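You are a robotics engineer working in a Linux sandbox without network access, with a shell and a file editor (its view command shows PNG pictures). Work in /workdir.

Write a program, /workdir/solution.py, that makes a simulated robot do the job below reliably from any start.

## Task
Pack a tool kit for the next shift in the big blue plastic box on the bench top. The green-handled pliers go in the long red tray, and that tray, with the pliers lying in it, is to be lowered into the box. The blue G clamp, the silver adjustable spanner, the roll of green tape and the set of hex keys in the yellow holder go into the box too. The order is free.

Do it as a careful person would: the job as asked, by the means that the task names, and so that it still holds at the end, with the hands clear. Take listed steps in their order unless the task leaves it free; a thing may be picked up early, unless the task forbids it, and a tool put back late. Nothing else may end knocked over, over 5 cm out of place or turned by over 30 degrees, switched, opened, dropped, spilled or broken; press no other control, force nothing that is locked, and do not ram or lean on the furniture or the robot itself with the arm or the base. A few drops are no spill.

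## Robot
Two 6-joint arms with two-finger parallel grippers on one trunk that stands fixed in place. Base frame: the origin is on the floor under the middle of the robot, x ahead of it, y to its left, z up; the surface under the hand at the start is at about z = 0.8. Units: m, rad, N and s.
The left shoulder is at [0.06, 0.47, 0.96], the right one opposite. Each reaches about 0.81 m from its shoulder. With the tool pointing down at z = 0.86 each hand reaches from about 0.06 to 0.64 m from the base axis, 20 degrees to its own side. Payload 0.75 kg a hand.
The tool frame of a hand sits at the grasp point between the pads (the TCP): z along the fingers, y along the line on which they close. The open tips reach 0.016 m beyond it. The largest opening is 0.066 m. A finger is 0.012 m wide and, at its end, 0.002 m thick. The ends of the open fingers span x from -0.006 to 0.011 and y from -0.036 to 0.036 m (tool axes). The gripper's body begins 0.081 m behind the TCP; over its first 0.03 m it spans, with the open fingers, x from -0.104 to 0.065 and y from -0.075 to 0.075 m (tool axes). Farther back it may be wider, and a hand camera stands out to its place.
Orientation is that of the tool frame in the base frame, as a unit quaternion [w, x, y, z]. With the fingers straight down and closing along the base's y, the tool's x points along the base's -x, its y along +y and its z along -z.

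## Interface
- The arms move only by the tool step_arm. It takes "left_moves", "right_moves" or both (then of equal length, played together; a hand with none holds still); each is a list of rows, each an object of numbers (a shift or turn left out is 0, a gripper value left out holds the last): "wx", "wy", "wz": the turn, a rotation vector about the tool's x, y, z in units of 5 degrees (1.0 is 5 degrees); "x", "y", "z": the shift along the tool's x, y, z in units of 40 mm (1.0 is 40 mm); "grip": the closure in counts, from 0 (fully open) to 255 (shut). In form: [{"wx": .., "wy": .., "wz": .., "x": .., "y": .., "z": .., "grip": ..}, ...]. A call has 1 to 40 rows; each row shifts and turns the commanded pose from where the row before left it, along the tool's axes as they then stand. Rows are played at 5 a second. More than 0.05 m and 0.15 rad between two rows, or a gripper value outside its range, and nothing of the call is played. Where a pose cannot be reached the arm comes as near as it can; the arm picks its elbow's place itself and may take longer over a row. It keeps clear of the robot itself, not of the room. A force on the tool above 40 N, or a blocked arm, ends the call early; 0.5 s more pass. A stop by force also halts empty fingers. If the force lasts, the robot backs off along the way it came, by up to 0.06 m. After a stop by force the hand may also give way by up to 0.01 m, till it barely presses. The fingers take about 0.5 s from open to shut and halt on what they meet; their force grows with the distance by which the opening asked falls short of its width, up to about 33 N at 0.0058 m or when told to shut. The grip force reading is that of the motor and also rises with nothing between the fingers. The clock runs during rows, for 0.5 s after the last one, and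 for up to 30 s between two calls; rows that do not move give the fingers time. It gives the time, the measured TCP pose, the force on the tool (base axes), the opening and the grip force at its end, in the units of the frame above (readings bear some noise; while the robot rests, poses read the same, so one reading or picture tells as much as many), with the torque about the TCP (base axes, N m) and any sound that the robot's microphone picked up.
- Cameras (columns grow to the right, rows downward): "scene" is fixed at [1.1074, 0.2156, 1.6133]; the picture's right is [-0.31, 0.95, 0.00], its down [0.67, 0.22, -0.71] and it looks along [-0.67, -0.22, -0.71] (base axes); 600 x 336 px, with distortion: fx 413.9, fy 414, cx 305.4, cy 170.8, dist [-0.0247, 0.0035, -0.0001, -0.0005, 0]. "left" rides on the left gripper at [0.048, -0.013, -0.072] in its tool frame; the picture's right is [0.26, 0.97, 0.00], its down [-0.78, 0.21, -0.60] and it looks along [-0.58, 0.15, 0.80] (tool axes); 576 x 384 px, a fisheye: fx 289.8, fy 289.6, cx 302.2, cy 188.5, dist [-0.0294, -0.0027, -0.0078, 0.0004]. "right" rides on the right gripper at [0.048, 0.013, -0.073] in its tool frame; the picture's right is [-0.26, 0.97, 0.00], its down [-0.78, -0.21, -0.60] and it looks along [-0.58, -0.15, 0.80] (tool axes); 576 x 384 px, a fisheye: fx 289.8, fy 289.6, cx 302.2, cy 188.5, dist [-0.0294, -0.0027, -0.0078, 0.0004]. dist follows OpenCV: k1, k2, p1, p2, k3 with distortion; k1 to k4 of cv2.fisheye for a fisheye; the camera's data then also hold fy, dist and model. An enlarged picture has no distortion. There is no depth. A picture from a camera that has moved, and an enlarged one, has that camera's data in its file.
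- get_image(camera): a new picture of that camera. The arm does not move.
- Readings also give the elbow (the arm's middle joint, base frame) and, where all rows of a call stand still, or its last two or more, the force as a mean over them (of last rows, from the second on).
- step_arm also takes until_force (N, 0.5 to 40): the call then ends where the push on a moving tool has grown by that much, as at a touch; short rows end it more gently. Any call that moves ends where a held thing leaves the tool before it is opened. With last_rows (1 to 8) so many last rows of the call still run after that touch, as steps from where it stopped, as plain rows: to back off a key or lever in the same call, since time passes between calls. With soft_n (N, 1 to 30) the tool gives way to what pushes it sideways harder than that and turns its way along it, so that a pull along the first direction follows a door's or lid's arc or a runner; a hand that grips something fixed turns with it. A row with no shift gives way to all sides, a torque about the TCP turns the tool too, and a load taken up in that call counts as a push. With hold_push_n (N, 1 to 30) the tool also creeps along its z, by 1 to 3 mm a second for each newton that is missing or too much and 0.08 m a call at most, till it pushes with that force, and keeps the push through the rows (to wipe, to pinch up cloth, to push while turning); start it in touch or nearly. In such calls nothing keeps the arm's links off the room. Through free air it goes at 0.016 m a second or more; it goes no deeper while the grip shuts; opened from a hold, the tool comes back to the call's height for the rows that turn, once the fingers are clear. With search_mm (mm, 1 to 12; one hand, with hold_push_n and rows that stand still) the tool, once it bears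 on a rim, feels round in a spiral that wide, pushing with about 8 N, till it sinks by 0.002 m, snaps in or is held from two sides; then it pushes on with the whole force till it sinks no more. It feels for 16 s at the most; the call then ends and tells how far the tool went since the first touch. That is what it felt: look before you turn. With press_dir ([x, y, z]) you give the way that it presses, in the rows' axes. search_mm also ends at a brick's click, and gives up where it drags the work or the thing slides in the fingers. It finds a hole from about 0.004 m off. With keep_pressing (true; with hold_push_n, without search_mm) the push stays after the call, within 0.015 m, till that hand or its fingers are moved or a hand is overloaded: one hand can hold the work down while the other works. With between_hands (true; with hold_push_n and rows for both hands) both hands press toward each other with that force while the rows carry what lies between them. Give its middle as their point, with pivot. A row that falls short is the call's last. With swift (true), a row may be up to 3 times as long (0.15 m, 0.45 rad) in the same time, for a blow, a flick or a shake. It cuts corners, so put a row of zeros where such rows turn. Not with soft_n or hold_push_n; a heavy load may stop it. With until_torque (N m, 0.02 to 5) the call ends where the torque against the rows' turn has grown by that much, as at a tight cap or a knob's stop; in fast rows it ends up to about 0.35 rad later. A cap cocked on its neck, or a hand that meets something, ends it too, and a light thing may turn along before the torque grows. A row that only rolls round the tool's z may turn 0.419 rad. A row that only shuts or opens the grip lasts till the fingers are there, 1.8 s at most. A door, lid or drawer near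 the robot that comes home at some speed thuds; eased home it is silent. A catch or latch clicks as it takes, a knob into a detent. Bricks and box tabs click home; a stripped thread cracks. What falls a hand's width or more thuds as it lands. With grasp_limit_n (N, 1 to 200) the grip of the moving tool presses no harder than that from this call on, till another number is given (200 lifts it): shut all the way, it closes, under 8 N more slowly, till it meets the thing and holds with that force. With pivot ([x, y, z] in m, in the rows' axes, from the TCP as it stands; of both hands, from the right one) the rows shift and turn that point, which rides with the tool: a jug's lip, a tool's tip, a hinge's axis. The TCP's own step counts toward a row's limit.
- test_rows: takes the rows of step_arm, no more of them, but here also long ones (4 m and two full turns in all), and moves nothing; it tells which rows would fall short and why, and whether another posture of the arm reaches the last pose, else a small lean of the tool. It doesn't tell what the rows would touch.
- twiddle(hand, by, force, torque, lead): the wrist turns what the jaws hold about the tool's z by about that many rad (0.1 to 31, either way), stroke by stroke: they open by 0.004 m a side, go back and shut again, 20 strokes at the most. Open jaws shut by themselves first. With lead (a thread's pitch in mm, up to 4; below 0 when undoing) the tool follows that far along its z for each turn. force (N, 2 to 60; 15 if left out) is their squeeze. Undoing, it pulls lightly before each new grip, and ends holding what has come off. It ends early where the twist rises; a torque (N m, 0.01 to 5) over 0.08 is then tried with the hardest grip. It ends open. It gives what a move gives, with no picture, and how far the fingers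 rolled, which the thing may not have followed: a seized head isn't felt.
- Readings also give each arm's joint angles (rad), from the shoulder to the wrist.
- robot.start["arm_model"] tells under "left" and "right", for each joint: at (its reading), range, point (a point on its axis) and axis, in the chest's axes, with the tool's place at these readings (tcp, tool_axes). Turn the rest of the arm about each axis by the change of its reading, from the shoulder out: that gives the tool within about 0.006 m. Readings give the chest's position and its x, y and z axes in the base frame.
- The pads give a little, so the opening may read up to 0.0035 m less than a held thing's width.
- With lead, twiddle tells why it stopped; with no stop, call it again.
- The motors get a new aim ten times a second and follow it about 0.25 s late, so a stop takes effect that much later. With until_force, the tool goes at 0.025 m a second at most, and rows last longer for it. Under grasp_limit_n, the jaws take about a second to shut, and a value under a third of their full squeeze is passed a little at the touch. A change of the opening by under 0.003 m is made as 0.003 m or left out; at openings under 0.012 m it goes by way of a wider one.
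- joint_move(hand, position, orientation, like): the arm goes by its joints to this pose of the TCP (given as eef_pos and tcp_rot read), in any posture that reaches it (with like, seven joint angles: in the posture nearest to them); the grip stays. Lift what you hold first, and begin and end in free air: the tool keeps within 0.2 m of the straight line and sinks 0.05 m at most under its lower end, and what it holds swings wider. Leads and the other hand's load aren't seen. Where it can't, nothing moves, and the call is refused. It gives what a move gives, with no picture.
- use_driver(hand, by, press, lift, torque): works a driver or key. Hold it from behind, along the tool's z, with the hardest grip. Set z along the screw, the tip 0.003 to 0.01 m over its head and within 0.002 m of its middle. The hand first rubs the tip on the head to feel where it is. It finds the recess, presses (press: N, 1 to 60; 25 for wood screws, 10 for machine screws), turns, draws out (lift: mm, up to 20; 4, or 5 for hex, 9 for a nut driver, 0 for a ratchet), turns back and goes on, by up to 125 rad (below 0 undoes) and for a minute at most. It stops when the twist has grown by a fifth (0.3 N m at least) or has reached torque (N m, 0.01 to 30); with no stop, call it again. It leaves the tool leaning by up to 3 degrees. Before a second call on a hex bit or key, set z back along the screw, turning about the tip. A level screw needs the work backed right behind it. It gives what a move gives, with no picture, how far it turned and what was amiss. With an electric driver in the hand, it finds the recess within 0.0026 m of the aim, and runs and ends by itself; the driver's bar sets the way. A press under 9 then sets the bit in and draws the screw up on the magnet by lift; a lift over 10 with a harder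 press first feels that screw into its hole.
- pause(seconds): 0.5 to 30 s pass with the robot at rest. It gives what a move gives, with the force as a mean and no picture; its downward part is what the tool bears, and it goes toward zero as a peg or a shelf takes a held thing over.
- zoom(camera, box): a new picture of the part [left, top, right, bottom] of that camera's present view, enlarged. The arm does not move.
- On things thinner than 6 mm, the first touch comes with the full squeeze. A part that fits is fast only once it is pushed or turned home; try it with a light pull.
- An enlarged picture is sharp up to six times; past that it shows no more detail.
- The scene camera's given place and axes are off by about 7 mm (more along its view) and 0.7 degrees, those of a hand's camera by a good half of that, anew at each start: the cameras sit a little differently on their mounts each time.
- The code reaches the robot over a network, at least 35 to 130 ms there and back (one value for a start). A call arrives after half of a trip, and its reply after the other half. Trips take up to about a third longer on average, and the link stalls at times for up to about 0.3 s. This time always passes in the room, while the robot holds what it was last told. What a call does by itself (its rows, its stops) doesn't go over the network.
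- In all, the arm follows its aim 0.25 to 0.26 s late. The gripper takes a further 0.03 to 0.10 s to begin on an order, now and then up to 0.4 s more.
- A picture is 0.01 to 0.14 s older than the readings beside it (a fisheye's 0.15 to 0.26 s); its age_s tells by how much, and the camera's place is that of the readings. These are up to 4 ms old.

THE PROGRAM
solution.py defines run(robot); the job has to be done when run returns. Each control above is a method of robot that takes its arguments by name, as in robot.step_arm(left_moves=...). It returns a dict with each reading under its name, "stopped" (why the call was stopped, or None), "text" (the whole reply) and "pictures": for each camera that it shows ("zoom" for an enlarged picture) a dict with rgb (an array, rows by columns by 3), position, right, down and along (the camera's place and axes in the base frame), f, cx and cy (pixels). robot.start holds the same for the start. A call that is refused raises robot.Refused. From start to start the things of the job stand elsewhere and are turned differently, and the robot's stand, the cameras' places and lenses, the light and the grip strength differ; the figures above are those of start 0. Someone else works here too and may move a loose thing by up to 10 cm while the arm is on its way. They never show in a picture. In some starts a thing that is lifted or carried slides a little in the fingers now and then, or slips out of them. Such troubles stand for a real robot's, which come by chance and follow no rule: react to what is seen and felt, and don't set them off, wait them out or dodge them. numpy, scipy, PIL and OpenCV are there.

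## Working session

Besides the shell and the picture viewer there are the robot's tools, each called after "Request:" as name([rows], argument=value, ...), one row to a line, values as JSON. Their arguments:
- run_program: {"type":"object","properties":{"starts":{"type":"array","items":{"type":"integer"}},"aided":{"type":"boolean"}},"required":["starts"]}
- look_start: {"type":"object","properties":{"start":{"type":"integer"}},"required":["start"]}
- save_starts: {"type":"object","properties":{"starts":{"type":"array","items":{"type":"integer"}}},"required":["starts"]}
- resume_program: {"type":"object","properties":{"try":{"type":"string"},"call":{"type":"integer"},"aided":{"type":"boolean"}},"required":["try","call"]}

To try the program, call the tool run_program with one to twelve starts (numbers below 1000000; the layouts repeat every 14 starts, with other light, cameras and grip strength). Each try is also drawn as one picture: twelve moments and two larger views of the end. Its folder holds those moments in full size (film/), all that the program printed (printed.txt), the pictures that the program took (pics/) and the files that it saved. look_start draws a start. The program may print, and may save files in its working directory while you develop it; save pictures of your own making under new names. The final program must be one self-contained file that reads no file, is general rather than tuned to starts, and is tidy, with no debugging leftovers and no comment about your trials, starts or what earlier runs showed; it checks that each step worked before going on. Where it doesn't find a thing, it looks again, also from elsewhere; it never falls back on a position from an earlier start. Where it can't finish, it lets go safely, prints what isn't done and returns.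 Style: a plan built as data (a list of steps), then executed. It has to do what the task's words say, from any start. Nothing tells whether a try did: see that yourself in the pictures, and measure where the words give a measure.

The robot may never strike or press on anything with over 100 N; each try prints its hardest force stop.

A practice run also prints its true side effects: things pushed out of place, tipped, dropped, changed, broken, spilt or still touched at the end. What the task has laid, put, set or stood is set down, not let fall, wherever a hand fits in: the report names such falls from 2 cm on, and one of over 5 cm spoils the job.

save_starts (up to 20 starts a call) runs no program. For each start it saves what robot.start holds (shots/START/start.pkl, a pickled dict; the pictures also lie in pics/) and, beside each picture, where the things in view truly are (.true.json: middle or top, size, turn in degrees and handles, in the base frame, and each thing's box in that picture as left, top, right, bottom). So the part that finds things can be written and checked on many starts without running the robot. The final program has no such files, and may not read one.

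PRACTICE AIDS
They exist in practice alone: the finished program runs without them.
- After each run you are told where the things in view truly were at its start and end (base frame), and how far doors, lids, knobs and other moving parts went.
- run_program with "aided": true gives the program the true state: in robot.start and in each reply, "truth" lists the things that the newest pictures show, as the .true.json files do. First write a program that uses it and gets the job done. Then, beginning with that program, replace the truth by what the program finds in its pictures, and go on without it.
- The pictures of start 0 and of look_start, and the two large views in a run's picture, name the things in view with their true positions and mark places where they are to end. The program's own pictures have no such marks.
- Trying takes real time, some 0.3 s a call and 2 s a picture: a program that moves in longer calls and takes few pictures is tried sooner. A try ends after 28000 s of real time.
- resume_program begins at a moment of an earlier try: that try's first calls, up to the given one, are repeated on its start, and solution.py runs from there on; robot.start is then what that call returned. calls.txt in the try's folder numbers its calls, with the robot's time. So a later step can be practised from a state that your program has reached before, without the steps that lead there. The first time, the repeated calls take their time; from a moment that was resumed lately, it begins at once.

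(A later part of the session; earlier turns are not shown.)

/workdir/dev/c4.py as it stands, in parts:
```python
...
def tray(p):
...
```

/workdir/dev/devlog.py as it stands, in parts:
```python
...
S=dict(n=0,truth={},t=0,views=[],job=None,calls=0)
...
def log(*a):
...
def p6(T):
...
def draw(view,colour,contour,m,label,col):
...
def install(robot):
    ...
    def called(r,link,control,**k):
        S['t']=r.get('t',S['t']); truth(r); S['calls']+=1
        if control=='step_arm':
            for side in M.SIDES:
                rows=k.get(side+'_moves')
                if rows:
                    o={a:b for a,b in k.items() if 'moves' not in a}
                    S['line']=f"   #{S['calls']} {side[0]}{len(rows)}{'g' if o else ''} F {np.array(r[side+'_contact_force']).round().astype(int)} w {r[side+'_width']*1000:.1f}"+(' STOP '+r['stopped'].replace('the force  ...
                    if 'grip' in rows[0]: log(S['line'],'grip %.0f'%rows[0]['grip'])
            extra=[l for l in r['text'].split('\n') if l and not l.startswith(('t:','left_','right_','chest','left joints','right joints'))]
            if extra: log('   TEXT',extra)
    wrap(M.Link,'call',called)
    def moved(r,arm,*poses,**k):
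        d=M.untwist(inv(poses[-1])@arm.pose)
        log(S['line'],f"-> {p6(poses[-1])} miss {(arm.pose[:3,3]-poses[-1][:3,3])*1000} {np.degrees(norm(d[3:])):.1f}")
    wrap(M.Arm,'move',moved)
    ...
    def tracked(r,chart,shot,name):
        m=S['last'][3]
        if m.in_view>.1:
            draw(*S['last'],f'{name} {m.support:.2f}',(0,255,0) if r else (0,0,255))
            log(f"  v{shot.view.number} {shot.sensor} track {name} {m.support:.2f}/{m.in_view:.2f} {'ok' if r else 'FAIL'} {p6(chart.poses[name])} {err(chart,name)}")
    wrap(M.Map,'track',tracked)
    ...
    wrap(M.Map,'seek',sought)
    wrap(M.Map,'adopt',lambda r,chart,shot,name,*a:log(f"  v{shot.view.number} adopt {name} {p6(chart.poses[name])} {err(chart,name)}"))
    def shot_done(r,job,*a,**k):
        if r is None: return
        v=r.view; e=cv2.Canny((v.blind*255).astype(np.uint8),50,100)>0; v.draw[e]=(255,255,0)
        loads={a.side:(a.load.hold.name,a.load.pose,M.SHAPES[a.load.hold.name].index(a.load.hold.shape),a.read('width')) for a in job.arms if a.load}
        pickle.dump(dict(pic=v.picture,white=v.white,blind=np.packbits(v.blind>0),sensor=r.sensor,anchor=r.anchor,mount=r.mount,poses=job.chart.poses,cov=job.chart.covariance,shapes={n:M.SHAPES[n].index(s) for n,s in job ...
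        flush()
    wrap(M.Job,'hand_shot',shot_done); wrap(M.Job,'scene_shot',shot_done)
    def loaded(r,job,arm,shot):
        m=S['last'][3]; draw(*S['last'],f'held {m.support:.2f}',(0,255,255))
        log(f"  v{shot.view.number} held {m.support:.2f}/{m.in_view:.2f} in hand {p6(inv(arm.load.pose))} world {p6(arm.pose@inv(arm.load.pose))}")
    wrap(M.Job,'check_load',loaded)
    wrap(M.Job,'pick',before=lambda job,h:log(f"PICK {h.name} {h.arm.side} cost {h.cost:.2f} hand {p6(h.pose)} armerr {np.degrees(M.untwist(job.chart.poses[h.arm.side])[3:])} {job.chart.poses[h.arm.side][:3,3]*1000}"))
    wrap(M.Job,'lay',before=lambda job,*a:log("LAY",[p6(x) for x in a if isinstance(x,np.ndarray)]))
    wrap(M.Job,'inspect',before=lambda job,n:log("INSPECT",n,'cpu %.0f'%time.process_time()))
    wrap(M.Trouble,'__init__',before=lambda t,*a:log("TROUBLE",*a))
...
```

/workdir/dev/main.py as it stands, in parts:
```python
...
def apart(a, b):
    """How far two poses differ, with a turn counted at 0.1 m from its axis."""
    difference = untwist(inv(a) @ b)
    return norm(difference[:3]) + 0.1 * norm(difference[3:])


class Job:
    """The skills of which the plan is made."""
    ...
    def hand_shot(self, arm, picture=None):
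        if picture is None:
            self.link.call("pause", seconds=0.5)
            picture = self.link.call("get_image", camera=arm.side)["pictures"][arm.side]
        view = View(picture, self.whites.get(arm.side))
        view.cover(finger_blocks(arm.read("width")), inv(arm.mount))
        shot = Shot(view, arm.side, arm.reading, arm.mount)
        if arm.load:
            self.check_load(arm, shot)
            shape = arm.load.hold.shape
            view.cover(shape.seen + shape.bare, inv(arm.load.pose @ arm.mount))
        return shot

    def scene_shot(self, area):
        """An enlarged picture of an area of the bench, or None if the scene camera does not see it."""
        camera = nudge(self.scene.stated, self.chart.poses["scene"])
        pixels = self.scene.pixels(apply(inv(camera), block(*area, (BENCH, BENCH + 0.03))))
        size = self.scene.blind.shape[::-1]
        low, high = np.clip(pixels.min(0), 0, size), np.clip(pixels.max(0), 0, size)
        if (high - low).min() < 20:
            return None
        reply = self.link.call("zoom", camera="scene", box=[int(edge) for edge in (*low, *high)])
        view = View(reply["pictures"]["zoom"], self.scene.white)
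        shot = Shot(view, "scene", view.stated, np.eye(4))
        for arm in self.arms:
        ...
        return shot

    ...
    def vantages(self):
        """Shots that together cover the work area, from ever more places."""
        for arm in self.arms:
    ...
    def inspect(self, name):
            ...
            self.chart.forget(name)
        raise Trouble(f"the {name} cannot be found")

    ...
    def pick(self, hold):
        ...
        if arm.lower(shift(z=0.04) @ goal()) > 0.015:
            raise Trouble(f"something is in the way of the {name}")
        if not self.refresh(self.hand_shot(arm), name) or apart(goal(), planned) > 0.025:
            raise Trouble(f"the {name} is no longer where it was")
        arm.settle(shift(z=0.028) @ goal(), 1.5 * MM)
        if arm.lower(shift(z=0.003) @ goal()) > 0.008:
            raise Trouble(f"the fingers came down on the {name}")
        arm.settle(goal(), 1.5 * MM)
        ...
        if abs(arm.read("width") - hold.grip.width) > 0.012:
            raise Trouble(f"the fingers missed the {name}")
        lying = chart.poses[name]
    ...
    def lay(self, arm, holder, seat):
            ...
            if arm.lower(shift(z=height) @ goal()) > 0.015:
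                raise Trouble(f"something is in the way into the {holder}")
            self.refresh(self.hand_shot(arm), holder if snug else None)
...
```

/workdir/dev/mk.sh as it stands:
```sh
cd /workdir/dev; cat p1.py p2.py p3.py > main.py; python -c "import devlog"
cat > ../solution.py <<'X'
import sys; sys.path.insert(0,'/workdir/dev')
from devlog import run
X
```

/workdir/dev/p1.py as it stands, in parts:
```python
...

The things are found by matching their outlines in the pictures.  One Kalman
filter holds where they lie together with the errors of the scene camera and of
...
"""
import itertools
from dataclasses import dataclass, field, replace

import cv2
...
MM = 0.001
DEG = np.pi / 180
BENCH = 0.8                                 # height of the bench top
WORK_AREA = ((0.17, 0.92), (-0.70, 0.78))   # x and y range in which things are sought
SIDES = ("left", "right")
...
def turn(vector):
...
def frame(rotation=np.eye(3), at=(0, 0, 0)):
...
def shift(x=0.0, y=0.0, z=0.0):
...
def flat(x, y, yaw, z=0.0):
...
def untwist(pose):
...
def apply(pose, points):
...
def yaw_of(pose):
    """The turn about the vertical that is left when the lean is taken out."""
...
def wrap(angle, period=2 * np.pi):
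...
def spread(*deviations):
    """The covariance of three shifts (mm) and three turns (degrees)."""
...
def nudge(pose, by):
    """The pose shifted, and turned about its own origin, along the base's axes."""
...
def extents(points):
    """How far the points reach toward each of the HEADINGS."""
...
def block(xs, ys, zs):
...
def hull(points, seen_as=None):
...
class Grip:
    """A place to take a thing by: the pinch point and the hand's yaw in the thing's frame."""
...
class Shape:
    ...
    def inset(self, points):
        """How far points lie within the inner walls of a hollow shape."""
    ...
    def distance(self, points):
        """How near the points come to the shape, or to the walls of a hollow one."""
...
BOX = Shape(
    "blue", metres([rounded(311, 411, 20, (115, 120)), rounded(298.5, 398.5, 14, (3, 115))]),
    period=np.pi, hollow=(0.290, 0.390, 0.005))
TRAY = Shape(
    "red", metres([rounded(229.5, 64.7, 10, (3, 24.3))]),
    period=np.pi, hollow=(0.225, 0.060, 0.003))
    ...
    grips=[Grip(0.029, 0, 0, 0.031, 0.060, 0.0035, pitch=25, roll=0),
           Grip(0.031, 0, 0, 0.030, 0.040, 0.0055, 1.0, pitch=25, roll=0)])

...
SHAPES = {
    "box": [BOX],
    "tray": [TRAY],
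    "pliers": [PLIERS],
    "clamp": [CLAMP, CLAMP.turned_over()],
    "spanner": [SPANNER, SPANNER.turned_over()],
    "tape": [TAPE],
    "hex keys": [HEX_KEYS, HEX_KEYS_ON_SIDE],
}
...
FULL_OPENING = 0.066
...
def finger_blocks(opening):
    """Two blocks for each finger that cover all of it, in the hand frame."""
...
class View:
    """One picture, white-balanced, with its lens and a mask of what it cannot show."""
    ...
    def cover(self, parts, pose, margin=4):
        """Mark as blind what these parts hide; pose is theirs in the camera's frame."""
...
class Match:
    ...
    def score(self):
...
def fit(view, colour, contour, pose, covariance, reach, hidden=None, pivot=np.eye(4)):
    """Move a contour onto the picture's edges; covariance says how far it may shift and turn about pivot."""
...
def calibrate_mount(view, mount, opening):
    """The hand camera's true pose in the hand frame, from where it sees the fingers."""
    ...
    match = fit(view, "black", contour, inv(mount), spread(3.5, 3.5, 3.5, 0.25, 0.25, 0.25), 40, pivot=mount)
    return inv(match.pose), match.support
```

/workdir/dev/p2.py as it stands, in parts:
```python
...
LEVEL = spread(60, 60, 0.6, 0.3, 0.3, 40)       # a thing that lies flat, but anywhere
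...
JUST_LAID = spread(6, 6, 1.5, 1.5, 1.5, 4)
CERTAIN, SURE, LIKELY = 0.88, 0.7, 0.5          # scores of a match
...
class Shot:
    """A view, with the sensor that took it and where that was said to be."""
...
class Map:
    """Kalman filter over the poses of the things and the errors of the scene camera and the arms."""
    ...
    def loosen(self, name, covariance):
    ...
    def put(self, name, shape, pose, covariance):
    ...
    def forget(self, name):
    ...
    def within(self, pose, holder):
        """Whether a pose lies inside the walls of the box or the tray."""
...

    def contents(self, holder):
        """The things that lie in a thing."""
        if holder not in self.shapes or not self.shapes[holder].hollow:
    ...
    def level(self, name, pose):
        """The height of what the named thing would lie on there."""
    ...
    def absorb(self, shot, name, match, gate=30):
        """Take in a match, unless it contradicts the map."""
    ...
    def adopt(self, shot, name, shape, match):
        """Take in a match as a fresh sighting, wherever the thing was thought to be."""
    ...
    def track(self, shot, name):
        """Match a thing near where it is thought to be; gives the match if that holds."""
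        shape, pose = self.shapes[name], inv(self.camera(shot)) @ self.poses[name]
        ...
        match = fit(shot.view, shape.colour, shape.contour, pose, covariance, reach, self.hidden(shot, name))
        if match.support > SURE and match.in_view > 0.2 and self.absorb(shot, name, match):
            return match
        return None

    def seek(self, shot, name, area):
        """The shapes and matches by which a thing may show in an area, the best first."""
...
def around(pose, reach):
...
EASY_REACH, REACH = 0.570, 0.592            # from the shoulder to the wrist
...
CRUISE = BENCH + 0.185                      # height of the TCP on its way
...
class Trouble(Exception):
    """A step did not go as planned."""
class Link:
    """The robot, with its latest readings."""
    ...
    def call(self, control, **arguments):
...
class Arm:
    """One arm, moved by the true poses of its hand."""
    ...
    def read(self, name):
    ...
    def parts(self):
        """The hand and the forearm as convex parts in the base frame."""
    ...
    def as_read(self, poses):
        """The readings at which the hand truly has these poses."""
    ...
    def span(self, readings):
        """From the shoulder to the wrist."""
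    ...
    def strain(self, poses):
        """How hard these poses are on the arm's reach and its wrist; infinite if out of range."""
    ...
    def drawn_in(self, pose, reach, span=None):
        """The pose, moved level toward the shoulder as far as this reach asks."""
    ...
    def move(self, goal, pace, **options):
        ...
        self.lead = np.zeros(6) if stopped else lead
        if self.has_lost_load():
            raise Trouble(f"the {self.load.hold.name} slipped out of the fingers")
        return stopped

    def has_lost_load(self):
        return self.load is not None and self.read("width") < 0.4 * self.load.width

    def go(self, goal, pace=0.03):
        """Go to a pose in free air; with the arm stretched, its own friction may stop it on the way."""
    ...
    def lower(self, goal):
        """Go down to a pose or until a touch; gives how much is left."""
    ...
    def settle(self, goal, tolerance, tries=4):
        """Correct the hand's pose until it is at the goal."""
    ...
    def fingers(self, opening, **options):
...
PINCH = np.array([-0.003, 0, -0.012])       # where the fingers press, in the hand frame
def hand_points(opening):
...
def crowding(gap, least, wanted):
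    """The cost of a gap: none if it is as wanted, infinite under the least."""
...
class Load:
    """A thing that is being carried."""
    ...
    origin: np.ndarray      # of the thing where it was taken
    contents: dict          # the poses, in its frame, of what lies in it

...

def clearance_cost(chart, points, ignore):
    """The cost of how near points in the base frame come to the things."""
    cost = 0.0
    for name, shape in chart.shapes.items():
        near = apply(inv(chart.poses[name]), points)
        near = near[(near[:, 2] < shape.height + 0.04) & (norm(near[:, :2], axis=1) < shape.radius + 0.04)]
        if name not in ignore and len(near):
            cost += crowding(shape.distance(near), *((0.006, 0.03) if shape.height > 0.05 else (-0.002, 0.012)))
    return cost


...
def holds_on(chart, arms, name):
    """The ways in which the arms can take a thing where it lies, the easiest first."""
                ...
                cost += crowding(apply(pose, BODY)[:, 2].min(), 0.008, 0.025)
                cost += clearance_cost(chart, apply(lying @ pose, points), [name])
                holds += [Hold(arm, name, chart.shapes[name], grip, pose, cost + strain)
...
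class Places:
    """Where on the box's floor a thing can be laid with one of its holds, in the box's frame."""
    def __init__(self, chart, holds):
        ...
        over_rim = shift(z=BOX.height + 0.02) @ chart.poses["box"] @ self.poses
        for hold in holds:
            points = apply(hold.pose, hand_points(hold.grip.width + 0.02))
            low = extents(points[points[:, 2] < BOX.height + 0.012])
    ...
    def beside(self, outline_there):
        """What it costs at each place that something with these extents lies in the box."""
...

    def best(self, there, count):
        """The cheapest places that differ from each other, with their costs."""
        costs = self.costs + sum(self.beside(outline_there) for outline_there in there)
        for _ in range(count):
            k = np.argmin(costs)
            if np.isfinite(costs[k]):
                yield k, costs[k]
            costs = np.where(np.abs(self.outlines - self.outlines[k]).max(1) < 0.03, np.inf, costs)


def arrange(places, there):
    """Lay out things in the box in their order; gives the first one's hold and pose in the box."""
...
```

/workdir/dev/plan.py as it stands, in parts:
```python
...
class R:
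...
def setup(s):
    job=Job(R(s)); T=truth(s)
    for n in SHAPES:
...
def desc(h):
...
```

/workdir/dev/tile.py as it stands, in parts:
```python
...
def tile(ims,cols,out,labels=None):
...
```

```bash
cd /workdir/dev; python - <<'X'
def sub(path,a,b,n=1):
    s=open(path).read(); assert s.count(a)>=1,(path,a); s=s.replace(a,b) if n==0 else s.replace(a,b,n); open(path,'w').write(s)
sub('p1.py','Grip(0.031, 0, 0, 0.030, 0.040, 0.0055, 1.0','Grip(0.031, 0, 0, 0.030, 0.038, 0.0055, 1.0')
sub('p1.py','''import itertools
from dataclasses''','''import itertools
from contextlib import suppress
from dataclasses''')
sub('p2.py','''    def contents(self, holder):
''','''    def fits(self, shape, pose, holder):
        """Whether a shape at this pose is wholly in the box or the tray."""
        corners, walls = apply(inv(self.poses[holder]) @ pose, shape.corners), self.shapes[holder]
        return walls.inset(corners).min() > -0.005 and corners[:, 2].max() < walls.height + 0.007

    def seated(self, name, holder):
        return {name, holder} <= self.shapes.keys() and self.fits(self.shapes[name], self.poses[name], holder)

    def contents(self, holder):
''')
sub('p2.py','''        """Match a thing near where it is thought to be; gives the match if that holds."""''',
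'''        """Match a thing near where it is thought to be; gives the match and whether it was taken in."""''')
sub('p2.py','''        if match.support > SURE and match.in_view > 0.2 and self.absorb(shot, name, match):
            return match
        return None
''','''        return match, match.support > SURE and match.in_view > 0.15 and self.absorb(shot, name, match)
''')
sub('p2.py','''        if self.has_lost_load():
            raise Trouble(f"the {self.load.hold.name} slipped out of the fingers")
        return stopped

    def has_lost_load(self):
        return self.load is not None and self.read("width") < 0.4 * self.load.width
''','''        self.check_grip()
        return stopped

    def check_grip(self):
        if self.load and self.read("width") < 0.4 * self.load.width:
            raise Trouble(f"the {self.unload(LEVEL)} slipped out of the fingers")

    def unload(self, covariance):
        """Put the load on the map as lying under the hand; gives its name."""
        load, chart, self.load = self.load, self.chart, None
        lying = self.pose @ inv(load.holds()[1].pose)
        lying[2, 3] = BENCH
        lying = flat(*lying[:2, 3], yaw_of(lying), chart.level(load.hold.name, lying))
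        chart.put(load.hold.name, load.hold.shape, lying, covariance)
        for name, (shape, pose) in load.contents.items():
            chart.put(name, shape, lying @ pose, covariance)
        return load.hold.name
''')
sub('p2.py','''    contents: dict          # the poses, in its frame, of what lies in it''','''    contents: dict          # the shapes, and the poses in its frame, of what lies in it''')
sub('p2.py','''def clearance_cost(chart, points, ignore):
    """The cost of how near points in the base frame come to the things."""
    cost = 0.0
    for name, shape in chart.shapes.items():
        near = apply(inv(chart.poses[name]), points)
        near = near[(near[:, 2] < shape.height + 0.04) & (norm(near[:, :2], axis=1) < shape.radius + 0.04)]
        if name not in ignore and len(near):
            cost += crowding(shape.distance(near), *((0.006, 0.03) if shape.height > 0.05 else (-0.002, 0.012)))
    return cost
''','''def clearance_cost(chart, lying, points, name):
    """The cost of how near points in the frame of a thing, lying at a pose, come to the other things."""
    cost = 0.0
    for other, shape in chart.shapes.items():
        near = apply(inv(chart.poses[other]) @ lying, points)
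        near = near[(near[:, 2] < shape.height + 0.04) & (norm(near[:, :2], axis=1) < shape.radius + 0.04)]
        if other != name and len(near):
            gap = shape.distance(near)
            if shape.hollow and chart.within(lying, other):
                gap = shape.inset(near[near[:, 2] < shape.height]).min(initial=gap)
            cost += crowding(gap, *((0.006, 0.03) if shape.height > 0.05 else (-0.002, 0.012)))
    return cost
''')
sub('p2.py','clearance_cost(chart, apply(lying @ pose, points), [name])','clearance_cost(chart, lying, apply(pose, points), name)')
sub('p2.py','''    def best(self, there, count):
        """The cheapest places that differ from each other, with their costs."""
        costs = self.costs + sum(self.beside(outline_there) for outline_there in there)
        for _ in range(count):
            k = np.argmin(costs)
            if np.isfinite(costs[k]):
                yield k, costs[k]
''','''    def best(self, there, count):
        """The cheapest places that differ from each other, with their costs."""
        costs = self.costs + sum(self.beside(outline_there) for outline_there in there)
        for _ in range(count):
            if not np.isfinite(costs).any():
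                return
            k = np.argmin(costs)
            yield k, costs[k]
''')
s=open('p2.py').read()
a=s.index('def arrange(')
s=s[:a]+'''def place_in_box(chart, holds, later):
    """The hold, and the pose in the box, that leave the best places for the later things."""
    there = [extents(apply(inv(chart.poses["box"]) @ chart.poses[name], chart.shapes[name].corners))
             for name in chart.contents("box") if name != holds[0].name]
    first = Places(chart, holds)
    layouts = [(cost, there + [first.outlines[k]], k) for k, cost in first.best(there, 30)]
    if not layouts:
        raise Trouble(f"no place in the box can be reached with the {holds[0].name}")
    for places in later:
        longer = [(total + cost, taken + [places.outlines[k]], chosen)
                  for total, taken, chosen in layouts for k, cost in places.best(taken, 8)]
        layouts = sorted(longer, key=lambda layout: layout[0])[:30] or layouts
    return first.holds[layouts[0][2]], first.poses[layouts[0][2]]


def place_in_tray(chart, holds):
    """The hold, and the pose in the tray, by which a thing is laid along its middle."""
    options = []
    for hold, yaw in itertools.product(holds, (0, np.pi)):
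        seat = flat(0, 0, yaw, TRAY.hollow[2]) @ shift(x=-0.012)
        lying, points = chart.poses["tray"] @ seat, apply(hold.pose, hand_points(hold.grip.width + 0.003))
        cost = hold.cost + hold.arm.strain(shift(z=0.06) @ lying @ hold.pose) + (hold.pose[0, 0] > 0)
        options.append((cost + clearance_cost(chart, lying, points[points[:, 2] > 0.025], hold.name), hold, seat))
    cost, hold, seat = min(options, key=lambda option: option[0])
    if not np.isfinite(cost):
        raise Trouble(f"the tray cannot be reached with the {hold.name}")
    return hold, seat
'''
s=s.replace("        for hold in holds:\n            points = apply(hold.pose, hand_points(hold.grip.width + 0.02))","        for hold in holds[:200]:\n            points = apply(hold.pose, hand_points(hold.grip.width + 0.02))")
open('p2.py','w').write(s)
X
cat > p3.py <<'X'


# ---------------------------------------------------------------- looking

def at_height(pose, z):
    return shift(z=z - pose[2, 3]) @ pose


def apart(a, b):
    """How far two poses differ, with a turn counted at 0.1 m from its axis."""
    difference = untwist(inv(a) @ b)
    return norm(difference[:3]) + 0.1 * norm(difference[3:])


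class Scout:
    """Moves the hands over the bench, and keeps the map up to date with the cameras."""

    def __init__(self, robot):
        self.link, self.chart = Link(robot), Map()
        self.arms = [Arm(side, self.link, self.chart) for side in SIDES]
        self.first_pictures = robot.start["pictures"]
        self.scene = View(self.first_pictures["scene"])
        self.whites = {}

    def hover(self, arm, pose):
        """The pose at a height where the hand and its load clear the box."""
        hang = -apply(arm.pose[:4, :4] @ inv(arm.load.pose), arm.load.hold.shape.corners)[:, 2].min() \
            + arm.pose[2, 3] if arm.load else 0
        return arm.drawn_in(at_height(pose, CRUISE + max(hang - 0.028, 0)), EASY_REACH + 0.01)

    def rise(self, arm):
        if arm.pose[2, 3] < self.hover(arm, arm.pose)[2, 3] - 0.012:
            arm.go(self.hover(arm, arm.pose), pace=0.015)

    def travel(self, arm, goal):
        """Go up and over to a pose, with the other arm out of the way."""
        for other in self.arms:
            if other is not arm and apart(other.pose, other.home) > 0.05:
                self.rise(other)
                other.go(other.home)
        if apart(arm.pose, goal) > 0.02:
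            self.rise(arm)
            arm.go(goal, pace=0.02 if arm.load else 0.03)

    def go_home(self):
        for arm in self.arms:
            self.travel(arm, arm.home)

    def hand_shot(self, arm, picture=None):
        if picture is None:
            self.link.call("pause", seconds=0.5)
            arm.check_grip()
            picture = self.link.call("get_image", camera=arm.side)["pictures"][arm.side]
        view = View(picture, self.whites.get(arm.side))
        view.cover(finger_blocks(arm.read("width")), inv(arm.mount))
        if arm.load:
            self.measure_load(arm, view)
            shape = arm.load.hold.shape
            view.cover(shape.seen + shape.bare, inv(arm.load.pose @ arm.mount))
        return Shot(view, arm.side, arm.reading, arm.mount)

    def measure_load(self, arm, view):
        """Find how the carried thing lies in the hand; it may have slid or swung round the pinch."""
        load, shape, best = arm.load, arm.load.hold.shape, None
        for swing in ((0, 0), (0, 15), (0, -15), (20, 0), (-20, 0), (0, 35), (0, -35), (40, 0), (-40, 0)):
            hand = load.pose @ shift(*PINCH) @ frame(turn(np.r_[swing, 0] * DEG)) @ shift(*-PINCH)
            match = fit(view, shape.colour, shape.contour, inv(hand @ arm.mount),
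                        spread(4, 3, 3, 6, 10, 5), 30, pivot=hand @ shift(*PINCH))
            if best is None or match.in_view > 0.15 and match.support > best.support + 0.1:
                best = match
            if best.support > SURE:
                break
        if best.support > LIKELY:
            load.pose = inv(arm.mount @ best.pose)
        return best

    def scene_shot(self, area):
        """An enlarged picture of an area of the bench, or None if the scene camera does not see it."""
        camera = nudge(self.scene.stated, self.chart.poses["scene"])
        pixels = self.scene.pixels(apply(inv(camera), block(*area, (BENCH, BENCH + 0.03))))
        size = self.scene.blind.shape[::-1]
        low, high = np.clip(pixels.min(0), 0, size), np.clip(pixels.max(0), 0, size)
        if (high - low).min() < 20:
            return None
        reply = self.link.call("zoom", camera="scene", box=[int(edge) for edge in (*low, *high)])
        view = View(reply["pictures"]["zoom"], self.scene.white)
        shot = Shot(view, "scene", view.stated, np.eye(4))
        for arm in self.arms:
            view.cover(arm.parts(), inv(self.chart.camera(shot)))
        return shot

    def nearest_arm(self, point):
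        return min(self.arms, key=lambda arm: norm(point[:2] - arm.shoulder[:2]))

    def search(self, name, shots, area, least, ruled_out=()):
        """Put a thing on the map where it shows best in these shots, within reach and by at least this score."""
        best = None
        for shot in filter(None, shots):
            for shape, match in self.chart.seek(shot, name, area):
                point = (self.chart.camera(shot) @ match.pose)[:2, 3]
                if match.score > least and norm(point - self.nearest_arm(point).shoulder[:2]) < 0.8 \
                        and all(norm(point - other) > 0.03 for other in ruled_out):
                    best, least = (shot, name, shape, match), match.score
            if least > CERTAIN:
                break
        if best:
            self.chart.adopt(*best)
        return bool(best)

    def refresh(self, shot, target=None):
        """Bring the map up to date with a shot, seeking the target and what has gone; gives what it showed."""
        chart, shown = self.chart, set()
        if target in chart.shapes and target != "box":
            chart.loosen(target, spread(4, 4, 0, 0, 0, 3))
        for name in [name for name in SHAPES if shot and name in chart.shapes]:
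            match, taken = chart.track(shot, name)
            sought = name == target or match.in_view > 0.6 and match.support < 0.4
            if taken or sought and self.search(name, [shot], around(chart.poses[name], 0.12), SURE):
                shown.add(name)
        return shown

    def overview(self):
        """Check the box, and what lies round it, with the scene camera."""
        return self.refresh(self.scene_shot(around(self.chart.poses["box"], 0.3)), "box")

    def look_over(self, arm, point, bearing=0.0):
        """A shot of a point on the bench by a hand camera above it."""
        heading = np.arctan2(*(point[:2] - arm.shoulder[:2])[::-1]) + bearing
        self.travel(arm, arm.drawn_in(flat(*point[:2], heading, CRUISE + 0.015) @ shift(x=-0.06), EASY_REACH))
        return self.hand_shot(arm)

    def vantages(self):
        """Shots that together cover the work area, from ever more places."""
        for ys in ((-0.6, -0.1), (0.1, 0.6), (-0.25, 0.25)):
            self.go_home()
            yield self.scene_shot(((0.25, 0.8), ys))
        for arm in self.arms:
            self.go_home()
            yield self.hand_shot(arm)
        for y, x in itertools.product((-0.1, -0.3, -0.5, 0.1, 0.3, 0.5), (0.36, 0.6)):
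            yield self.look_over(self.nearest_arm(np.array([x, y])), np.array([x, y]))

    def leads(self, name):
        """The places where a thing may be, one by one, with the thing put on the map at each."""
        if name in self.chart.shapes:
            yield self.chart.poses[name][:2, 3]
        tried = []
        for shot in self.vantages():
            if self.search(name, [shot], WORK_AREA, LIKELY, tried):
                tried.append(self.chart.poses[name][:2, 3])
                yield tried[-1]

    def find(self, name):
        """Look at a thing from above, wherever it now is; gives the things that this look showed."""
        for point in self.leads(name):
            for bearing in (0, 0.6, -0.6):
                shown = self.overview() if name == "box" else set()
                if name not in shown:
                    shown = self.refresh(self.look_over(self.nearest_arm(point), point, bearing), name)
                if name in shown:
                    return shown
            self.chart.forget(name)
        raise Trouble(f"the {name} cannot be found")

    def inspect(self, names, shown=frozenset()):
        """Make sure where these things are, unless they have just been shown."""
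        for name in names:
            if name not in shown:
                shown = shown | self.find(name)

    def survey(self):
        """Calibrate the hand cameras, and put on the map what can be seen from afar."""
        self.search("box", [Shot(self.scene, "scene", self.scene.stated, np.eye(4))], WORK_AREA, LIKELY)
        for arm in self.arms:
            picture = self.first_pictures[arm.side]
            arm.mount = calibrate_mount(View(picture), arm.mount, arm.read("width"))
            self.refresh(self.hand_shot(arm, picture))
        shots = list(itertools.islice(self.vantages(), 5))
        for arm, shot in zip(self.arms, shots[3:]):
            self.whites[arm.side] = shot.view.white
        for name in SHAPES:
            if name in self.chart.shapes or self.search(name, shots, WORK_AREA, LIKELY):
                for shot in filter(None, shots):
                    self.chart.track(shot, name)


# ---------------------------------------------------------------- handling

class Blocked(Trouble):
    """The load could not be set down there; it is still in the hand."""


class Packer(Scout):
    """Carries out the steps of a plan."""

    def __init__(self, robot, plan):
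        super().__init__(robot)
        self.plan, self.made = plan, set()

    def ready(self, step):
        return step.carrying is None or self.chart.seated(step.carrying, step.thing)

    def done(self, step):
        return step in self.made and self.chart.seated(step.thing, step.holder) and self.ready(step)

    def choose(self, step, holds, later):
        if not holds:
            raise Trouble(f"the {step.thing} cannot be reached")
        return place_in_box(self.chart, holds, later) if step.holder == "box" else place_in_tray(self.chart, holds)

    def later_places(self, step):
        """Where in the box the things of the other open steps could go."""
        names = [other.thing for other in self.plan if other is not step and not self.done(other)
                 and other.holder == step.holder and other.thing in self.chart.shapes]
        return [Places(self.chart, holds) for holds in (holds_on(self.chart, self.arms, name) for name in names) if holds]

    def pick(self, hold):
        arm, name, chart = hold.arm, hold.name, self.chart

        def goal():
            return chart.poses[name] @ hold.pose

        def check(shown):
            points = apply(hold.pose, hand_points(hold.grip.opening))
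            if not shown or chart.shapes[name] is not hold.shape or apart(goal(), planned) > 0.025:
                raise Trouble(f"the {name} is no longer where it was")
            if not np.isfinite(clearance_cost(chart, chart.poses[name], points, name)):
                raise Trouble(f"there is no room for the hand at the {name}")

        planned = goal()
        arm.fingers(hold.grip.opening)
        self.travel(arm, self.hover(arm, planned))
        self.overview()
        self.refresh(self.hand_shot(arm))
        check(True)
        arm.settle(self.hover(arm, goal()), 6 * MM, 1)
        if arm.lower(shift(z=0.04) @ goal()) > 0.015:
            raise Trouble(f"something is in the way of the {name}")
        check(name in self.refresh(self.hand_shot(arm), name))
        arm.settle(shift(z=0.03) @ goal(), 2 * MM, 3)
        if arm.lower(shift(z=0.003) @ goal()) > 0.008:
            raise Trouble(f"the fingers came down on the {name}")
        arm.settle(goal(), 1.5 * MM, 3)
        arm.fingers(0)
        width = arm.read("width")
        if not max(hold.grip.width - 0.009, 0.3 * hold.grip.width) < width < hold.grip.width + 0.009:
            arm.fingers(max(hold.grip.opening, width + 0.004))
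            raise Trouble(f"the fingers missed the {name}")
        lying = chart.poses[name]
        contents = {other: (chart.shapes[other], inv(lying) @ chart.poses[other]) for other in chart.contents(name)}
        taken = replace(hold, pose=inv(lying) @ arm.pose)
        arm.load = Load(taken, taken.pose, width, lying, contents)
        for other in (name, *contents):
            chart.forget(other)
        self.made = {step for step in self.made if name not in (step.thing, step.carrying)}
        arm.go(shift(z=0.04) @ arm.pose, pace=0.008)
        self.hand_shot(arm)

    def lay(self, arm, step, later):
        """Bring the load down until it rests in the step's holder."""
        chart, load, holder = self.chart, arm.load, step.holder
        holds = load.holds()
        hold, seat = self.choose(step, holds, later)
        planned = chart.poses[holder] @ seat

        def goal():
            return chart.poses[holder] @ seat @ load.holds()[holds.index(hold)].pose

        def look(shown=frozenset()):
            shown = shown | self.refresh(self.hand_shot(arm), None if holder in shown else holder)
            if holder not in shown:
                self.refresh(self.scene_shot(around(planned, 0.25)), holder)
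            if holder not in shown or apart(chart.poses[holder] @ seat, planned) > 0.02:
                raise Blocked(f"the {holder} is no longer where it was")

        self.travel(arm, self.hover(arm, goal()))
        look(self.overview() & {"box"})
        arm.settle(self.hover(arm, goal()), 5 * MM, 2)
        heights, tolerance = ((0.035,), 4 * MM) if holder == "box" else ((0.055, 0.035), 1.3 * MM)
        for height in heights:
            if arm.lower(shift(z=height) @ goal()) > 0.015:
                raise Blocked(f"something is in the way into the {holder}")
            look({"box"})
            arm.settle(shift(z=height) @ goal(), tolerance)
        arm.lower(goal())
        self.hand_shot(arm)
        if not chart.fits(load.hold.shape, arm.pose @ inv(load.pose), holder) or arm.pose[2, 3] > goal()[2, 3] + 0.015:
            raise Blocked(f"the {step.thing} did not come down in the {holder}")

    def release(self, arm, gap):
        """Let go of the load and draw the fingers out; gives the things that a look then shows."""
        arm.fingers(arm.read("width") + gap)
        name = arm.unload(JUST_LAID)
        arm.go(shift(z=0.04) @ arm.pose, pace=0.008)
        shown = self.refresh(self.hand_shot(arm), name)
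        self.withdraw(arm)
        return shown

    def withdraw(self, arm):
        self.rise(arm)
        if arm.read("width") < FULL_OPENING - 0.004:
            arm.fingers(FULL_OPENING)

    def perform(self, step):
        """Make a step, and look whether it holds."""
        things = [name for name in (step.thing, step.carrying) if name]
        self.inspect([name for name in ("box", step.holder) if name not in self.chart.shapes or name == "tray"] + things)
        if self.done(step):
            return
        if not self.ready(step):
            raise Trouble(f"the {step.thing} does not hold the {step.carrying}")
        later = self.later_places(step)
        hold, _ = self.choose(step, holds_on(self.chart, self.arms, step.thing), later)
        self.pick(hold)
        for tries_left in (2, 1, 0):
            try:
                self.lay(hold.arm, step, later)
                break
            except Blocked:
                if not tries_left:
                    raise
                self.rise(hold.arm)
        self.made.add(step)
        self.inspect(things, self.release(hold.arm, 0.012 if step.holder == "box" else 0.005))
        if not self.done(step):
            raise Trouble(f"the {step.thing} did not stay in the {step.holder}")

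    def put_back(self, arm):
        goal = arm.load.origin @ arm.load.holds()[1].pose
        self.travel(arm, self.hover(arm, goal))
        arm.lower(goal)
        self.release(arm, 0.005)

    def put_down(self, arm):
        arm.lower(at_height(arm.pose, BENCH + arm.load.hold.pose[2, 3]))
        self.release(arm, 0.005)

    def recover(self):
        """Leave the hands empty, open and up; a load goes back to where it was taken."""
        for arm in self.arms:
            for way in (self.put_back, self.put_down):
                with suppress(Trouble):
                    if arm.load:
                        way(arm)
            with suppress(Trouble):
                self.withdraw(arm)

    def review(self):
        """With the hands out of the way, see whether the steps that were made still hold."""
        self.go_home()
        shown = self.overview() if "box" in self.chart.shapes else set()
        self.inspect(["box"] + [step.thing for step in self.plan if step in self.made], shown)


# ---------------------------------------------------------------- the plan

@dataclass(frozen=True)
class Step:
    """Lay a thing in a holder, with another thing lying in it if one is named."""
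    thing: str
    holder: str
    carrying: str = None


PLAN = [
    Step("pliers", "tray"),
    Step("tray", "box", carrying="pliers"),
    Step("hex keys", "box"),
    Step("clamp", "box"),
    Step("spanner", "box"),
    Step("tape", "box"),
]
ROUNDS, TRIES = 3, 3        # passes through the plan, and tries of a step in each


def run(robot):
    packer = Packer(robot, PLAN)

    def attempt(action, *arguments):
        try:
            action(*arguments)
        except Trouble as trouble:
            print(f"Trouble: {trouble}.")
            packer.recover()

    attempt(packer.survey)
    for _ in range(ROUNDS):
        for step in PLAN:
            for _ in range(TRIES):
                if not packer.done(step) and packer.ready(step):
                    attempt(packer.perform, step)
        attempt(packer.review)
        if all(map(packer.done, PLAN)):
            break
    attempt(packer.go_home)
    undone = [f"the {step.thing} into the {step.holder}" for step in PLAN if not packer.done(step)]
    print(f"Not done: {', '.join(undone)}." if undone else "The kit is packed.")
X
python - <<'X'
def sub(path,a,b,n=1):
    s=open(path).read(); assert s.count(a)>=1,(path,a); s=s.replace(a,b) if n==0 else s.replace(a,b,n); open(path,'w').write(s)
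sub('p1.py','return inv(match.pose), match.support','return inv(match.pose)')
sub('p3.py','''        hang = -apply(arm.pose[:4, :4] @ inv(arm.load.pose), arm.load.hold.shape.corners)[:, 2].min() \\
            + arm.pose[2, 3] if arm.load else 0
        return arm.drawn_in(at_height(pose, CRUISE + max(hang - 0.028, 0)), EASY_REACH + 0.01)
''','''        height = CRUISE
        if arm.load:
            corners = np.vstack([apply(at_height(hand, 0) @ inv(arm.load.pose), arm.load.hold.shape.corners)
                                 for hand in (arm.pose, pose)])
            height = max(height, BENCH + BOX.height + 0.035 - corners[:, 2].min())
        return arm.drawn_in(at_height(pose, height), EASY_REACH + 0.01)
''')
d='devlog.py'
sub(d,"'ok' if r else 'FAIL'","'ok' if r[1] else 'FAIL'")
sub(d,"(0,255,0) if r else","(0,255,0) if r[1] else")
sub(d,"wrap(M.Job,'hand_shot',shot_done); wrap(M.Job,'scene_shot',shot_done)","wrap(M.Scout,'hand_shot',shot_done); wrap(M.Scout,'scene_shot',shot_done)")
sub(d,'''    def loaded(r,job,arm,shot):
        m=S['last'][3]; draw(*S['last'],f'held {m.support:.2f}',(0,255,255))
        log(f"  v{shot.view.number} held''','''    def loaded(m,job,arm,view):
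        draw(*S['last'][:3],m,f'held {m.support:.2f}',(0,255,255))
        log(f"  v{view.number} held''')
sub(d,"wrap(M.Job,'check_load',loaded)","wrap(M.Scout,'measure_load',loaded)")
sub(d,"wrap(M.Job,'pick'","wrap(M.Packer,'pick'")
sub(d,'''wrap(M.Job,'lay',before=lambda job,*a:log("LAY",[p6(x) for x in a if isinstance(x,np.ndarray)]))''','''wrap(M.Packer,'lay',before=lambda job,*a:log("LAY"))
    wrap(M.Packer,'choose',lambda r,job,step,holds,later:log("CHOSE",step.thing,holds.index(r[0]),p6(r[1]),'L %.0f'%(1000*norm(r[0].arm.span(r[0].arm.as_read(M.shift(z=.14)@job.chart.poses[step.holder]@r[1]@r[0].pose))))))
    wrap(M.Packer,'review',before=lambda job:log("REVIEW"))''')
sub(d,'''wrap(M.Job,'inspect',before=lambda job,n:log("INSPECT",n''','''wrap(M.Scout,'find',before=lambda job,n:log("FIND",n''')
sub(d,'''    def moved(r,arm,*poses,**k):
''','''    def moved(r,arm,goal,*a,**k):
        poses=[goal]
''')
sub(d,"{np.degrees(norm(d[3:])):.1f}\")","{np.degrees(norm(d[3:])):.1f} L{1000*norm(arm.span(arm.reading)):.0f}\")")
sub(d,"log(S['line'],'grip %.0f'%rows[0]['grip'])","log(S['line'],'grip %.0f'%rows[0]['grip'],'gf %.1f'%r[side+'_gripper_force'])")
sub(d,"if extra: log('   TEXT',extra)","if extra and 'by as much as was asked' not in extra[0]: log('   TEXT',extra)")
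sub('plan.py','job=Job(R(s))','job=Packer(R(s),PLAN)')
X
cat > plan2.py <<'X'
from plan import *
ims=[]
for s in (map(int,sys.argv[1:]) if sys.argv[1:] else range(14)):
    job=setup(s); c=job.chart; out=[]; t=time.process_time()
    for step in PLAN:
        try:
            hold,seat=job.choose(step,holds_on(c,job.arms,step.thing),job.later_places(step))
        except Trouble as e: out.append(str(e)); continue
        new=c.poses[step.holder]@seat
        P=new@hold.pose
        gap=BOX.distance(apply(inv(c.poses['box'])@P,hand_points(hold.grip.width+.012)))
        out.append(f"{step.thing[:4]}: {desc(hold)} L{norm(hold.arm.span(c.poses[step.thing]@hold.pose))*1000:.0f}/{norm(hold.arm.span(shift(z=.14)@P))*1000:.0f} b{gap*1000:.0f}")
        if step.carrying: c.poses['pliers']=new@inv(c.poses['tray'])@c.poses['pliers']
        c.poses[step.thing]=new; job.made.add(step)
    print(s,' | '.join(out),all(map(job.done,PLAN)),'%.0fs'%(time.process_time()-t))
    im=np.full((300,240,3),255,np.uint8)
    for n in c.shapes:
        for part in c.shapes[n].seen+c.shapes[n].bare:
            p=hull(apply(shift(*-c.poses['box'][:3,3])@c.poses[n],part)); cv2.polylines(im,[np.c_[120-p[:,1]*650,150-p[:,0]*650].astype(np.int32)],True,(0,0,0))
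    ims.append(im)
tile(ims,7,'t.png')
X
sh mk.sh; python plan2.py
```

```text
0 plie: l g(29,0) p0 r0 c0.0 L312/569 b27 | tray: l g(20,-31) p-18 r0 c1.6 L461/562 b31 | hex : l g(0,0) p-10 r24 c1.7 L501/565 b33 | clam: r g(14,39) p-25 r0 c2.3 L330/587 b38 | span: r g(18,1) p-10 r0 c0.1 L358/561 b34 | tape: r g(0,24) p-32 r0 c1.5 L542/576 b34 True 10s
1 the tray cannot be reached with the pliers | tray: l g(10,31) p-10 r0 c0.3 L342/544 b46 | hex : l g(0,0) p-18 r-24 c4.9 L566/559 b19 | clam: r g(-36,6) p-10 r-8 c7.9 L400/565 b9 | span: r g(18,1) p-25 r-8 c2.6 L359/569 b8 | tape: r g(-21,-12) p-38 r8 c6.8 L586/545 b13 False 12s
2 plie: l g(29,0) p0 r0 c0.0 L320/487 b82 | tray: l g(20,-31) p-25 r0 c2.5 L389/560 b29 | hex : l g(0,0) p32 r-24 c2.7 L502/559 b25 | clam: r g(14,39) p-18 r8 c3.0 L420/577 b8 | span: r g(18,1) p32 r-8 c2.6 L475/575 b11 | tape: r g(0,24) p-32 r0 c0.5 L460/572 b27 True 11s
3 plie: l g(29,0) p0 r0 c0.0 L400/448 b23 | tray: l g(20,-31) p-10 r0 c1.9 L356/544 b33 | hex : l g(0,0) p-38 r0 c0.9 L526/568 b21 | clam: r g(14,39) p-18 r24 c2.2 L350/573 b58 | span: r g(18,1) p32 r-8 c3.1 L558/568 b27 | tape: r g(21,12) p-25 r8 c3.6 L576/574 b21 True 9s
4 plie: l g(29,0) p0 r0 c0.0 L347/463 b25 | tray: l g(-20,31) p-18 r0 c1.6 L346/538 b34 | hex : l g(0,0) p-32 r-16 c1.7 L527/552 b30 | clam: r g(-36,6) p-38 r8 c6.6 L317/592 b18 | span: r g(18,1) p-18 r-8 c2.2 L298/586 b16 | tape: r g(-21,12) p-38 r-8 c4.5 L579/587 b13 True 6s
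5 plie: l g(29,0) p0 r0 c0.0 L386/410 b17 | tray: l g(-20,31) p-18 r0 c1.6 L287/533 b34 | hex : l g(0,0) p-38 r0 c1.2 L439/567 b34 | clam: r g(-36,6) p-10 r-16 c7.6 L283/581 b11 | span: r g(18,1) p-32 r-8 c3.3 L259/575 b49 | tape: r g(12,21) p-18 r0 c1.0 L570/574 b18 True 8s
6 the tray cannot be reached with the pliers | tray: l g(0,31) p-25 r0 c0.4 L352/552 b31 | hex : l g(0,0) p-38 r0 c1.6 L564/576 b10 | clam: r g(-36,6) p-10 r-16 c6.1 L309/574 b11 | span: r g(18,1) p-18 r0 c0.2 L325/591 b9 | tape: r g(12,-21) p-32 r0 c0.5 L499/564 b46 False 15s
7 plie: l g(29,0) p0 r0 c0.8 L316/389 b48 | tray: l g(-20,31) p-18 r0 c1.6 L263/498 b34 | hex : l g(0,0) p0 r8 c0.6 L533/549 b34 | clam: r g(-36,6) p-38 r16 c7.5 L422/577 b15 | span: r g(18,1) p-38 r-8 c3.4 L432/581 b14 | tape: r g(-21,-12) p-32 r0 c0.5 L536/563 b22 True 9s
8 plie: l g(29,0) p0 r0 c0.0 L322/445 b72 | tray: l g(-20,31) p-18 r0 c2.0 L415/536 b31 | hex : l g(0,0) p-38 r0 c1.0 L485/558 b49 | clam: r g(-36,6) p-32 r16 c6.5 L533/569 b27 | span: r g(18,1) p-25 r0 c0.4 L380/581 b49 | tape: r g(-21,-12) p-44 r0 c2.6 L572/569 b45 True 9s
9 the tray cannot be reached with the pliers | tray: l g(0,-31) p10 r0 c0.2 L491/532 b51 | hex : l g(0,0) p-10 r-30 c2.1 L494/555 b35 | clam: r g(14,39) p0 r0 c0.0 L338/540 b25 | span: r g(18,1) p-32 r-8 c3.4 L185/574 b59 | tape: r g(0,24) p-25 r8 c4.9 L567/584 b14 False 11s
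10 plie: l g(29,0) p0 r0 c0.0 L294/450 b12 | tray: l g(20,-31) p-18 r0 c1.6 L331/552 b34 | hex : l g(0,0) p-38 r-24 c2.6 L528/578 b27 | clam: r g(-36,6) p-25 r-16 c6.5 L326/586 b15 | span: r g(18,1) p-32 r-8 c3.3 L301/588 b18 | tape: r g(21,-12) p-32 r0 c2.5 L565/592 b15 True 6s
11 plie: l g(29,0) p0 r0 c0.6 L332/452 b85 | tray: l g(20,-31) p-25 r0 c2.2 L329/572 b25 | hex : l g(0,0) p-32 r24 c2.3 L539/572 b24 | clam: r g(-36,6) p-32 r8 c6.4 L331/558 b34 | span: r g(18,1) p-10 r0 c0.1 L349/499 b40 | tape: r g(12,-21) p-32 r0 c0.9 L560/558 b34 True 9s
12 plie: l g(29,0) p0 r0 c0.0 L467/497 b52 | tray: l g(-20,-31) p-25 r0 c2.6 L371/547 b31 | hex : l g(0,0) p0 r24 c1.8 L514/559 b33 | clam: r g(-36,6) p-38 r16 c7.6 L365/583 b42 | span: r g(18,1) p32 r8 c2.6 L482/542 b12 | tape: r g(-12,-21) p-32 r0 c0.5 L537/555 b28 True 12s
13 the tray cannot be reached with the pliers | tray: l g(0,31) p-25 r0 c1.0 L410/539 b41 | hex : l g(0,0) p-38 r16 c2.5 L566/568 b12 | clam: r g(-36,6) p18 r-16 c6.1 L540/568 b27 | span: r g(18,1) p-10 r0 c0.1 L296/535 b11 | tape: r g(-0,-24) p-44 r0 c4.8 L575/577 b33 False 13s
```

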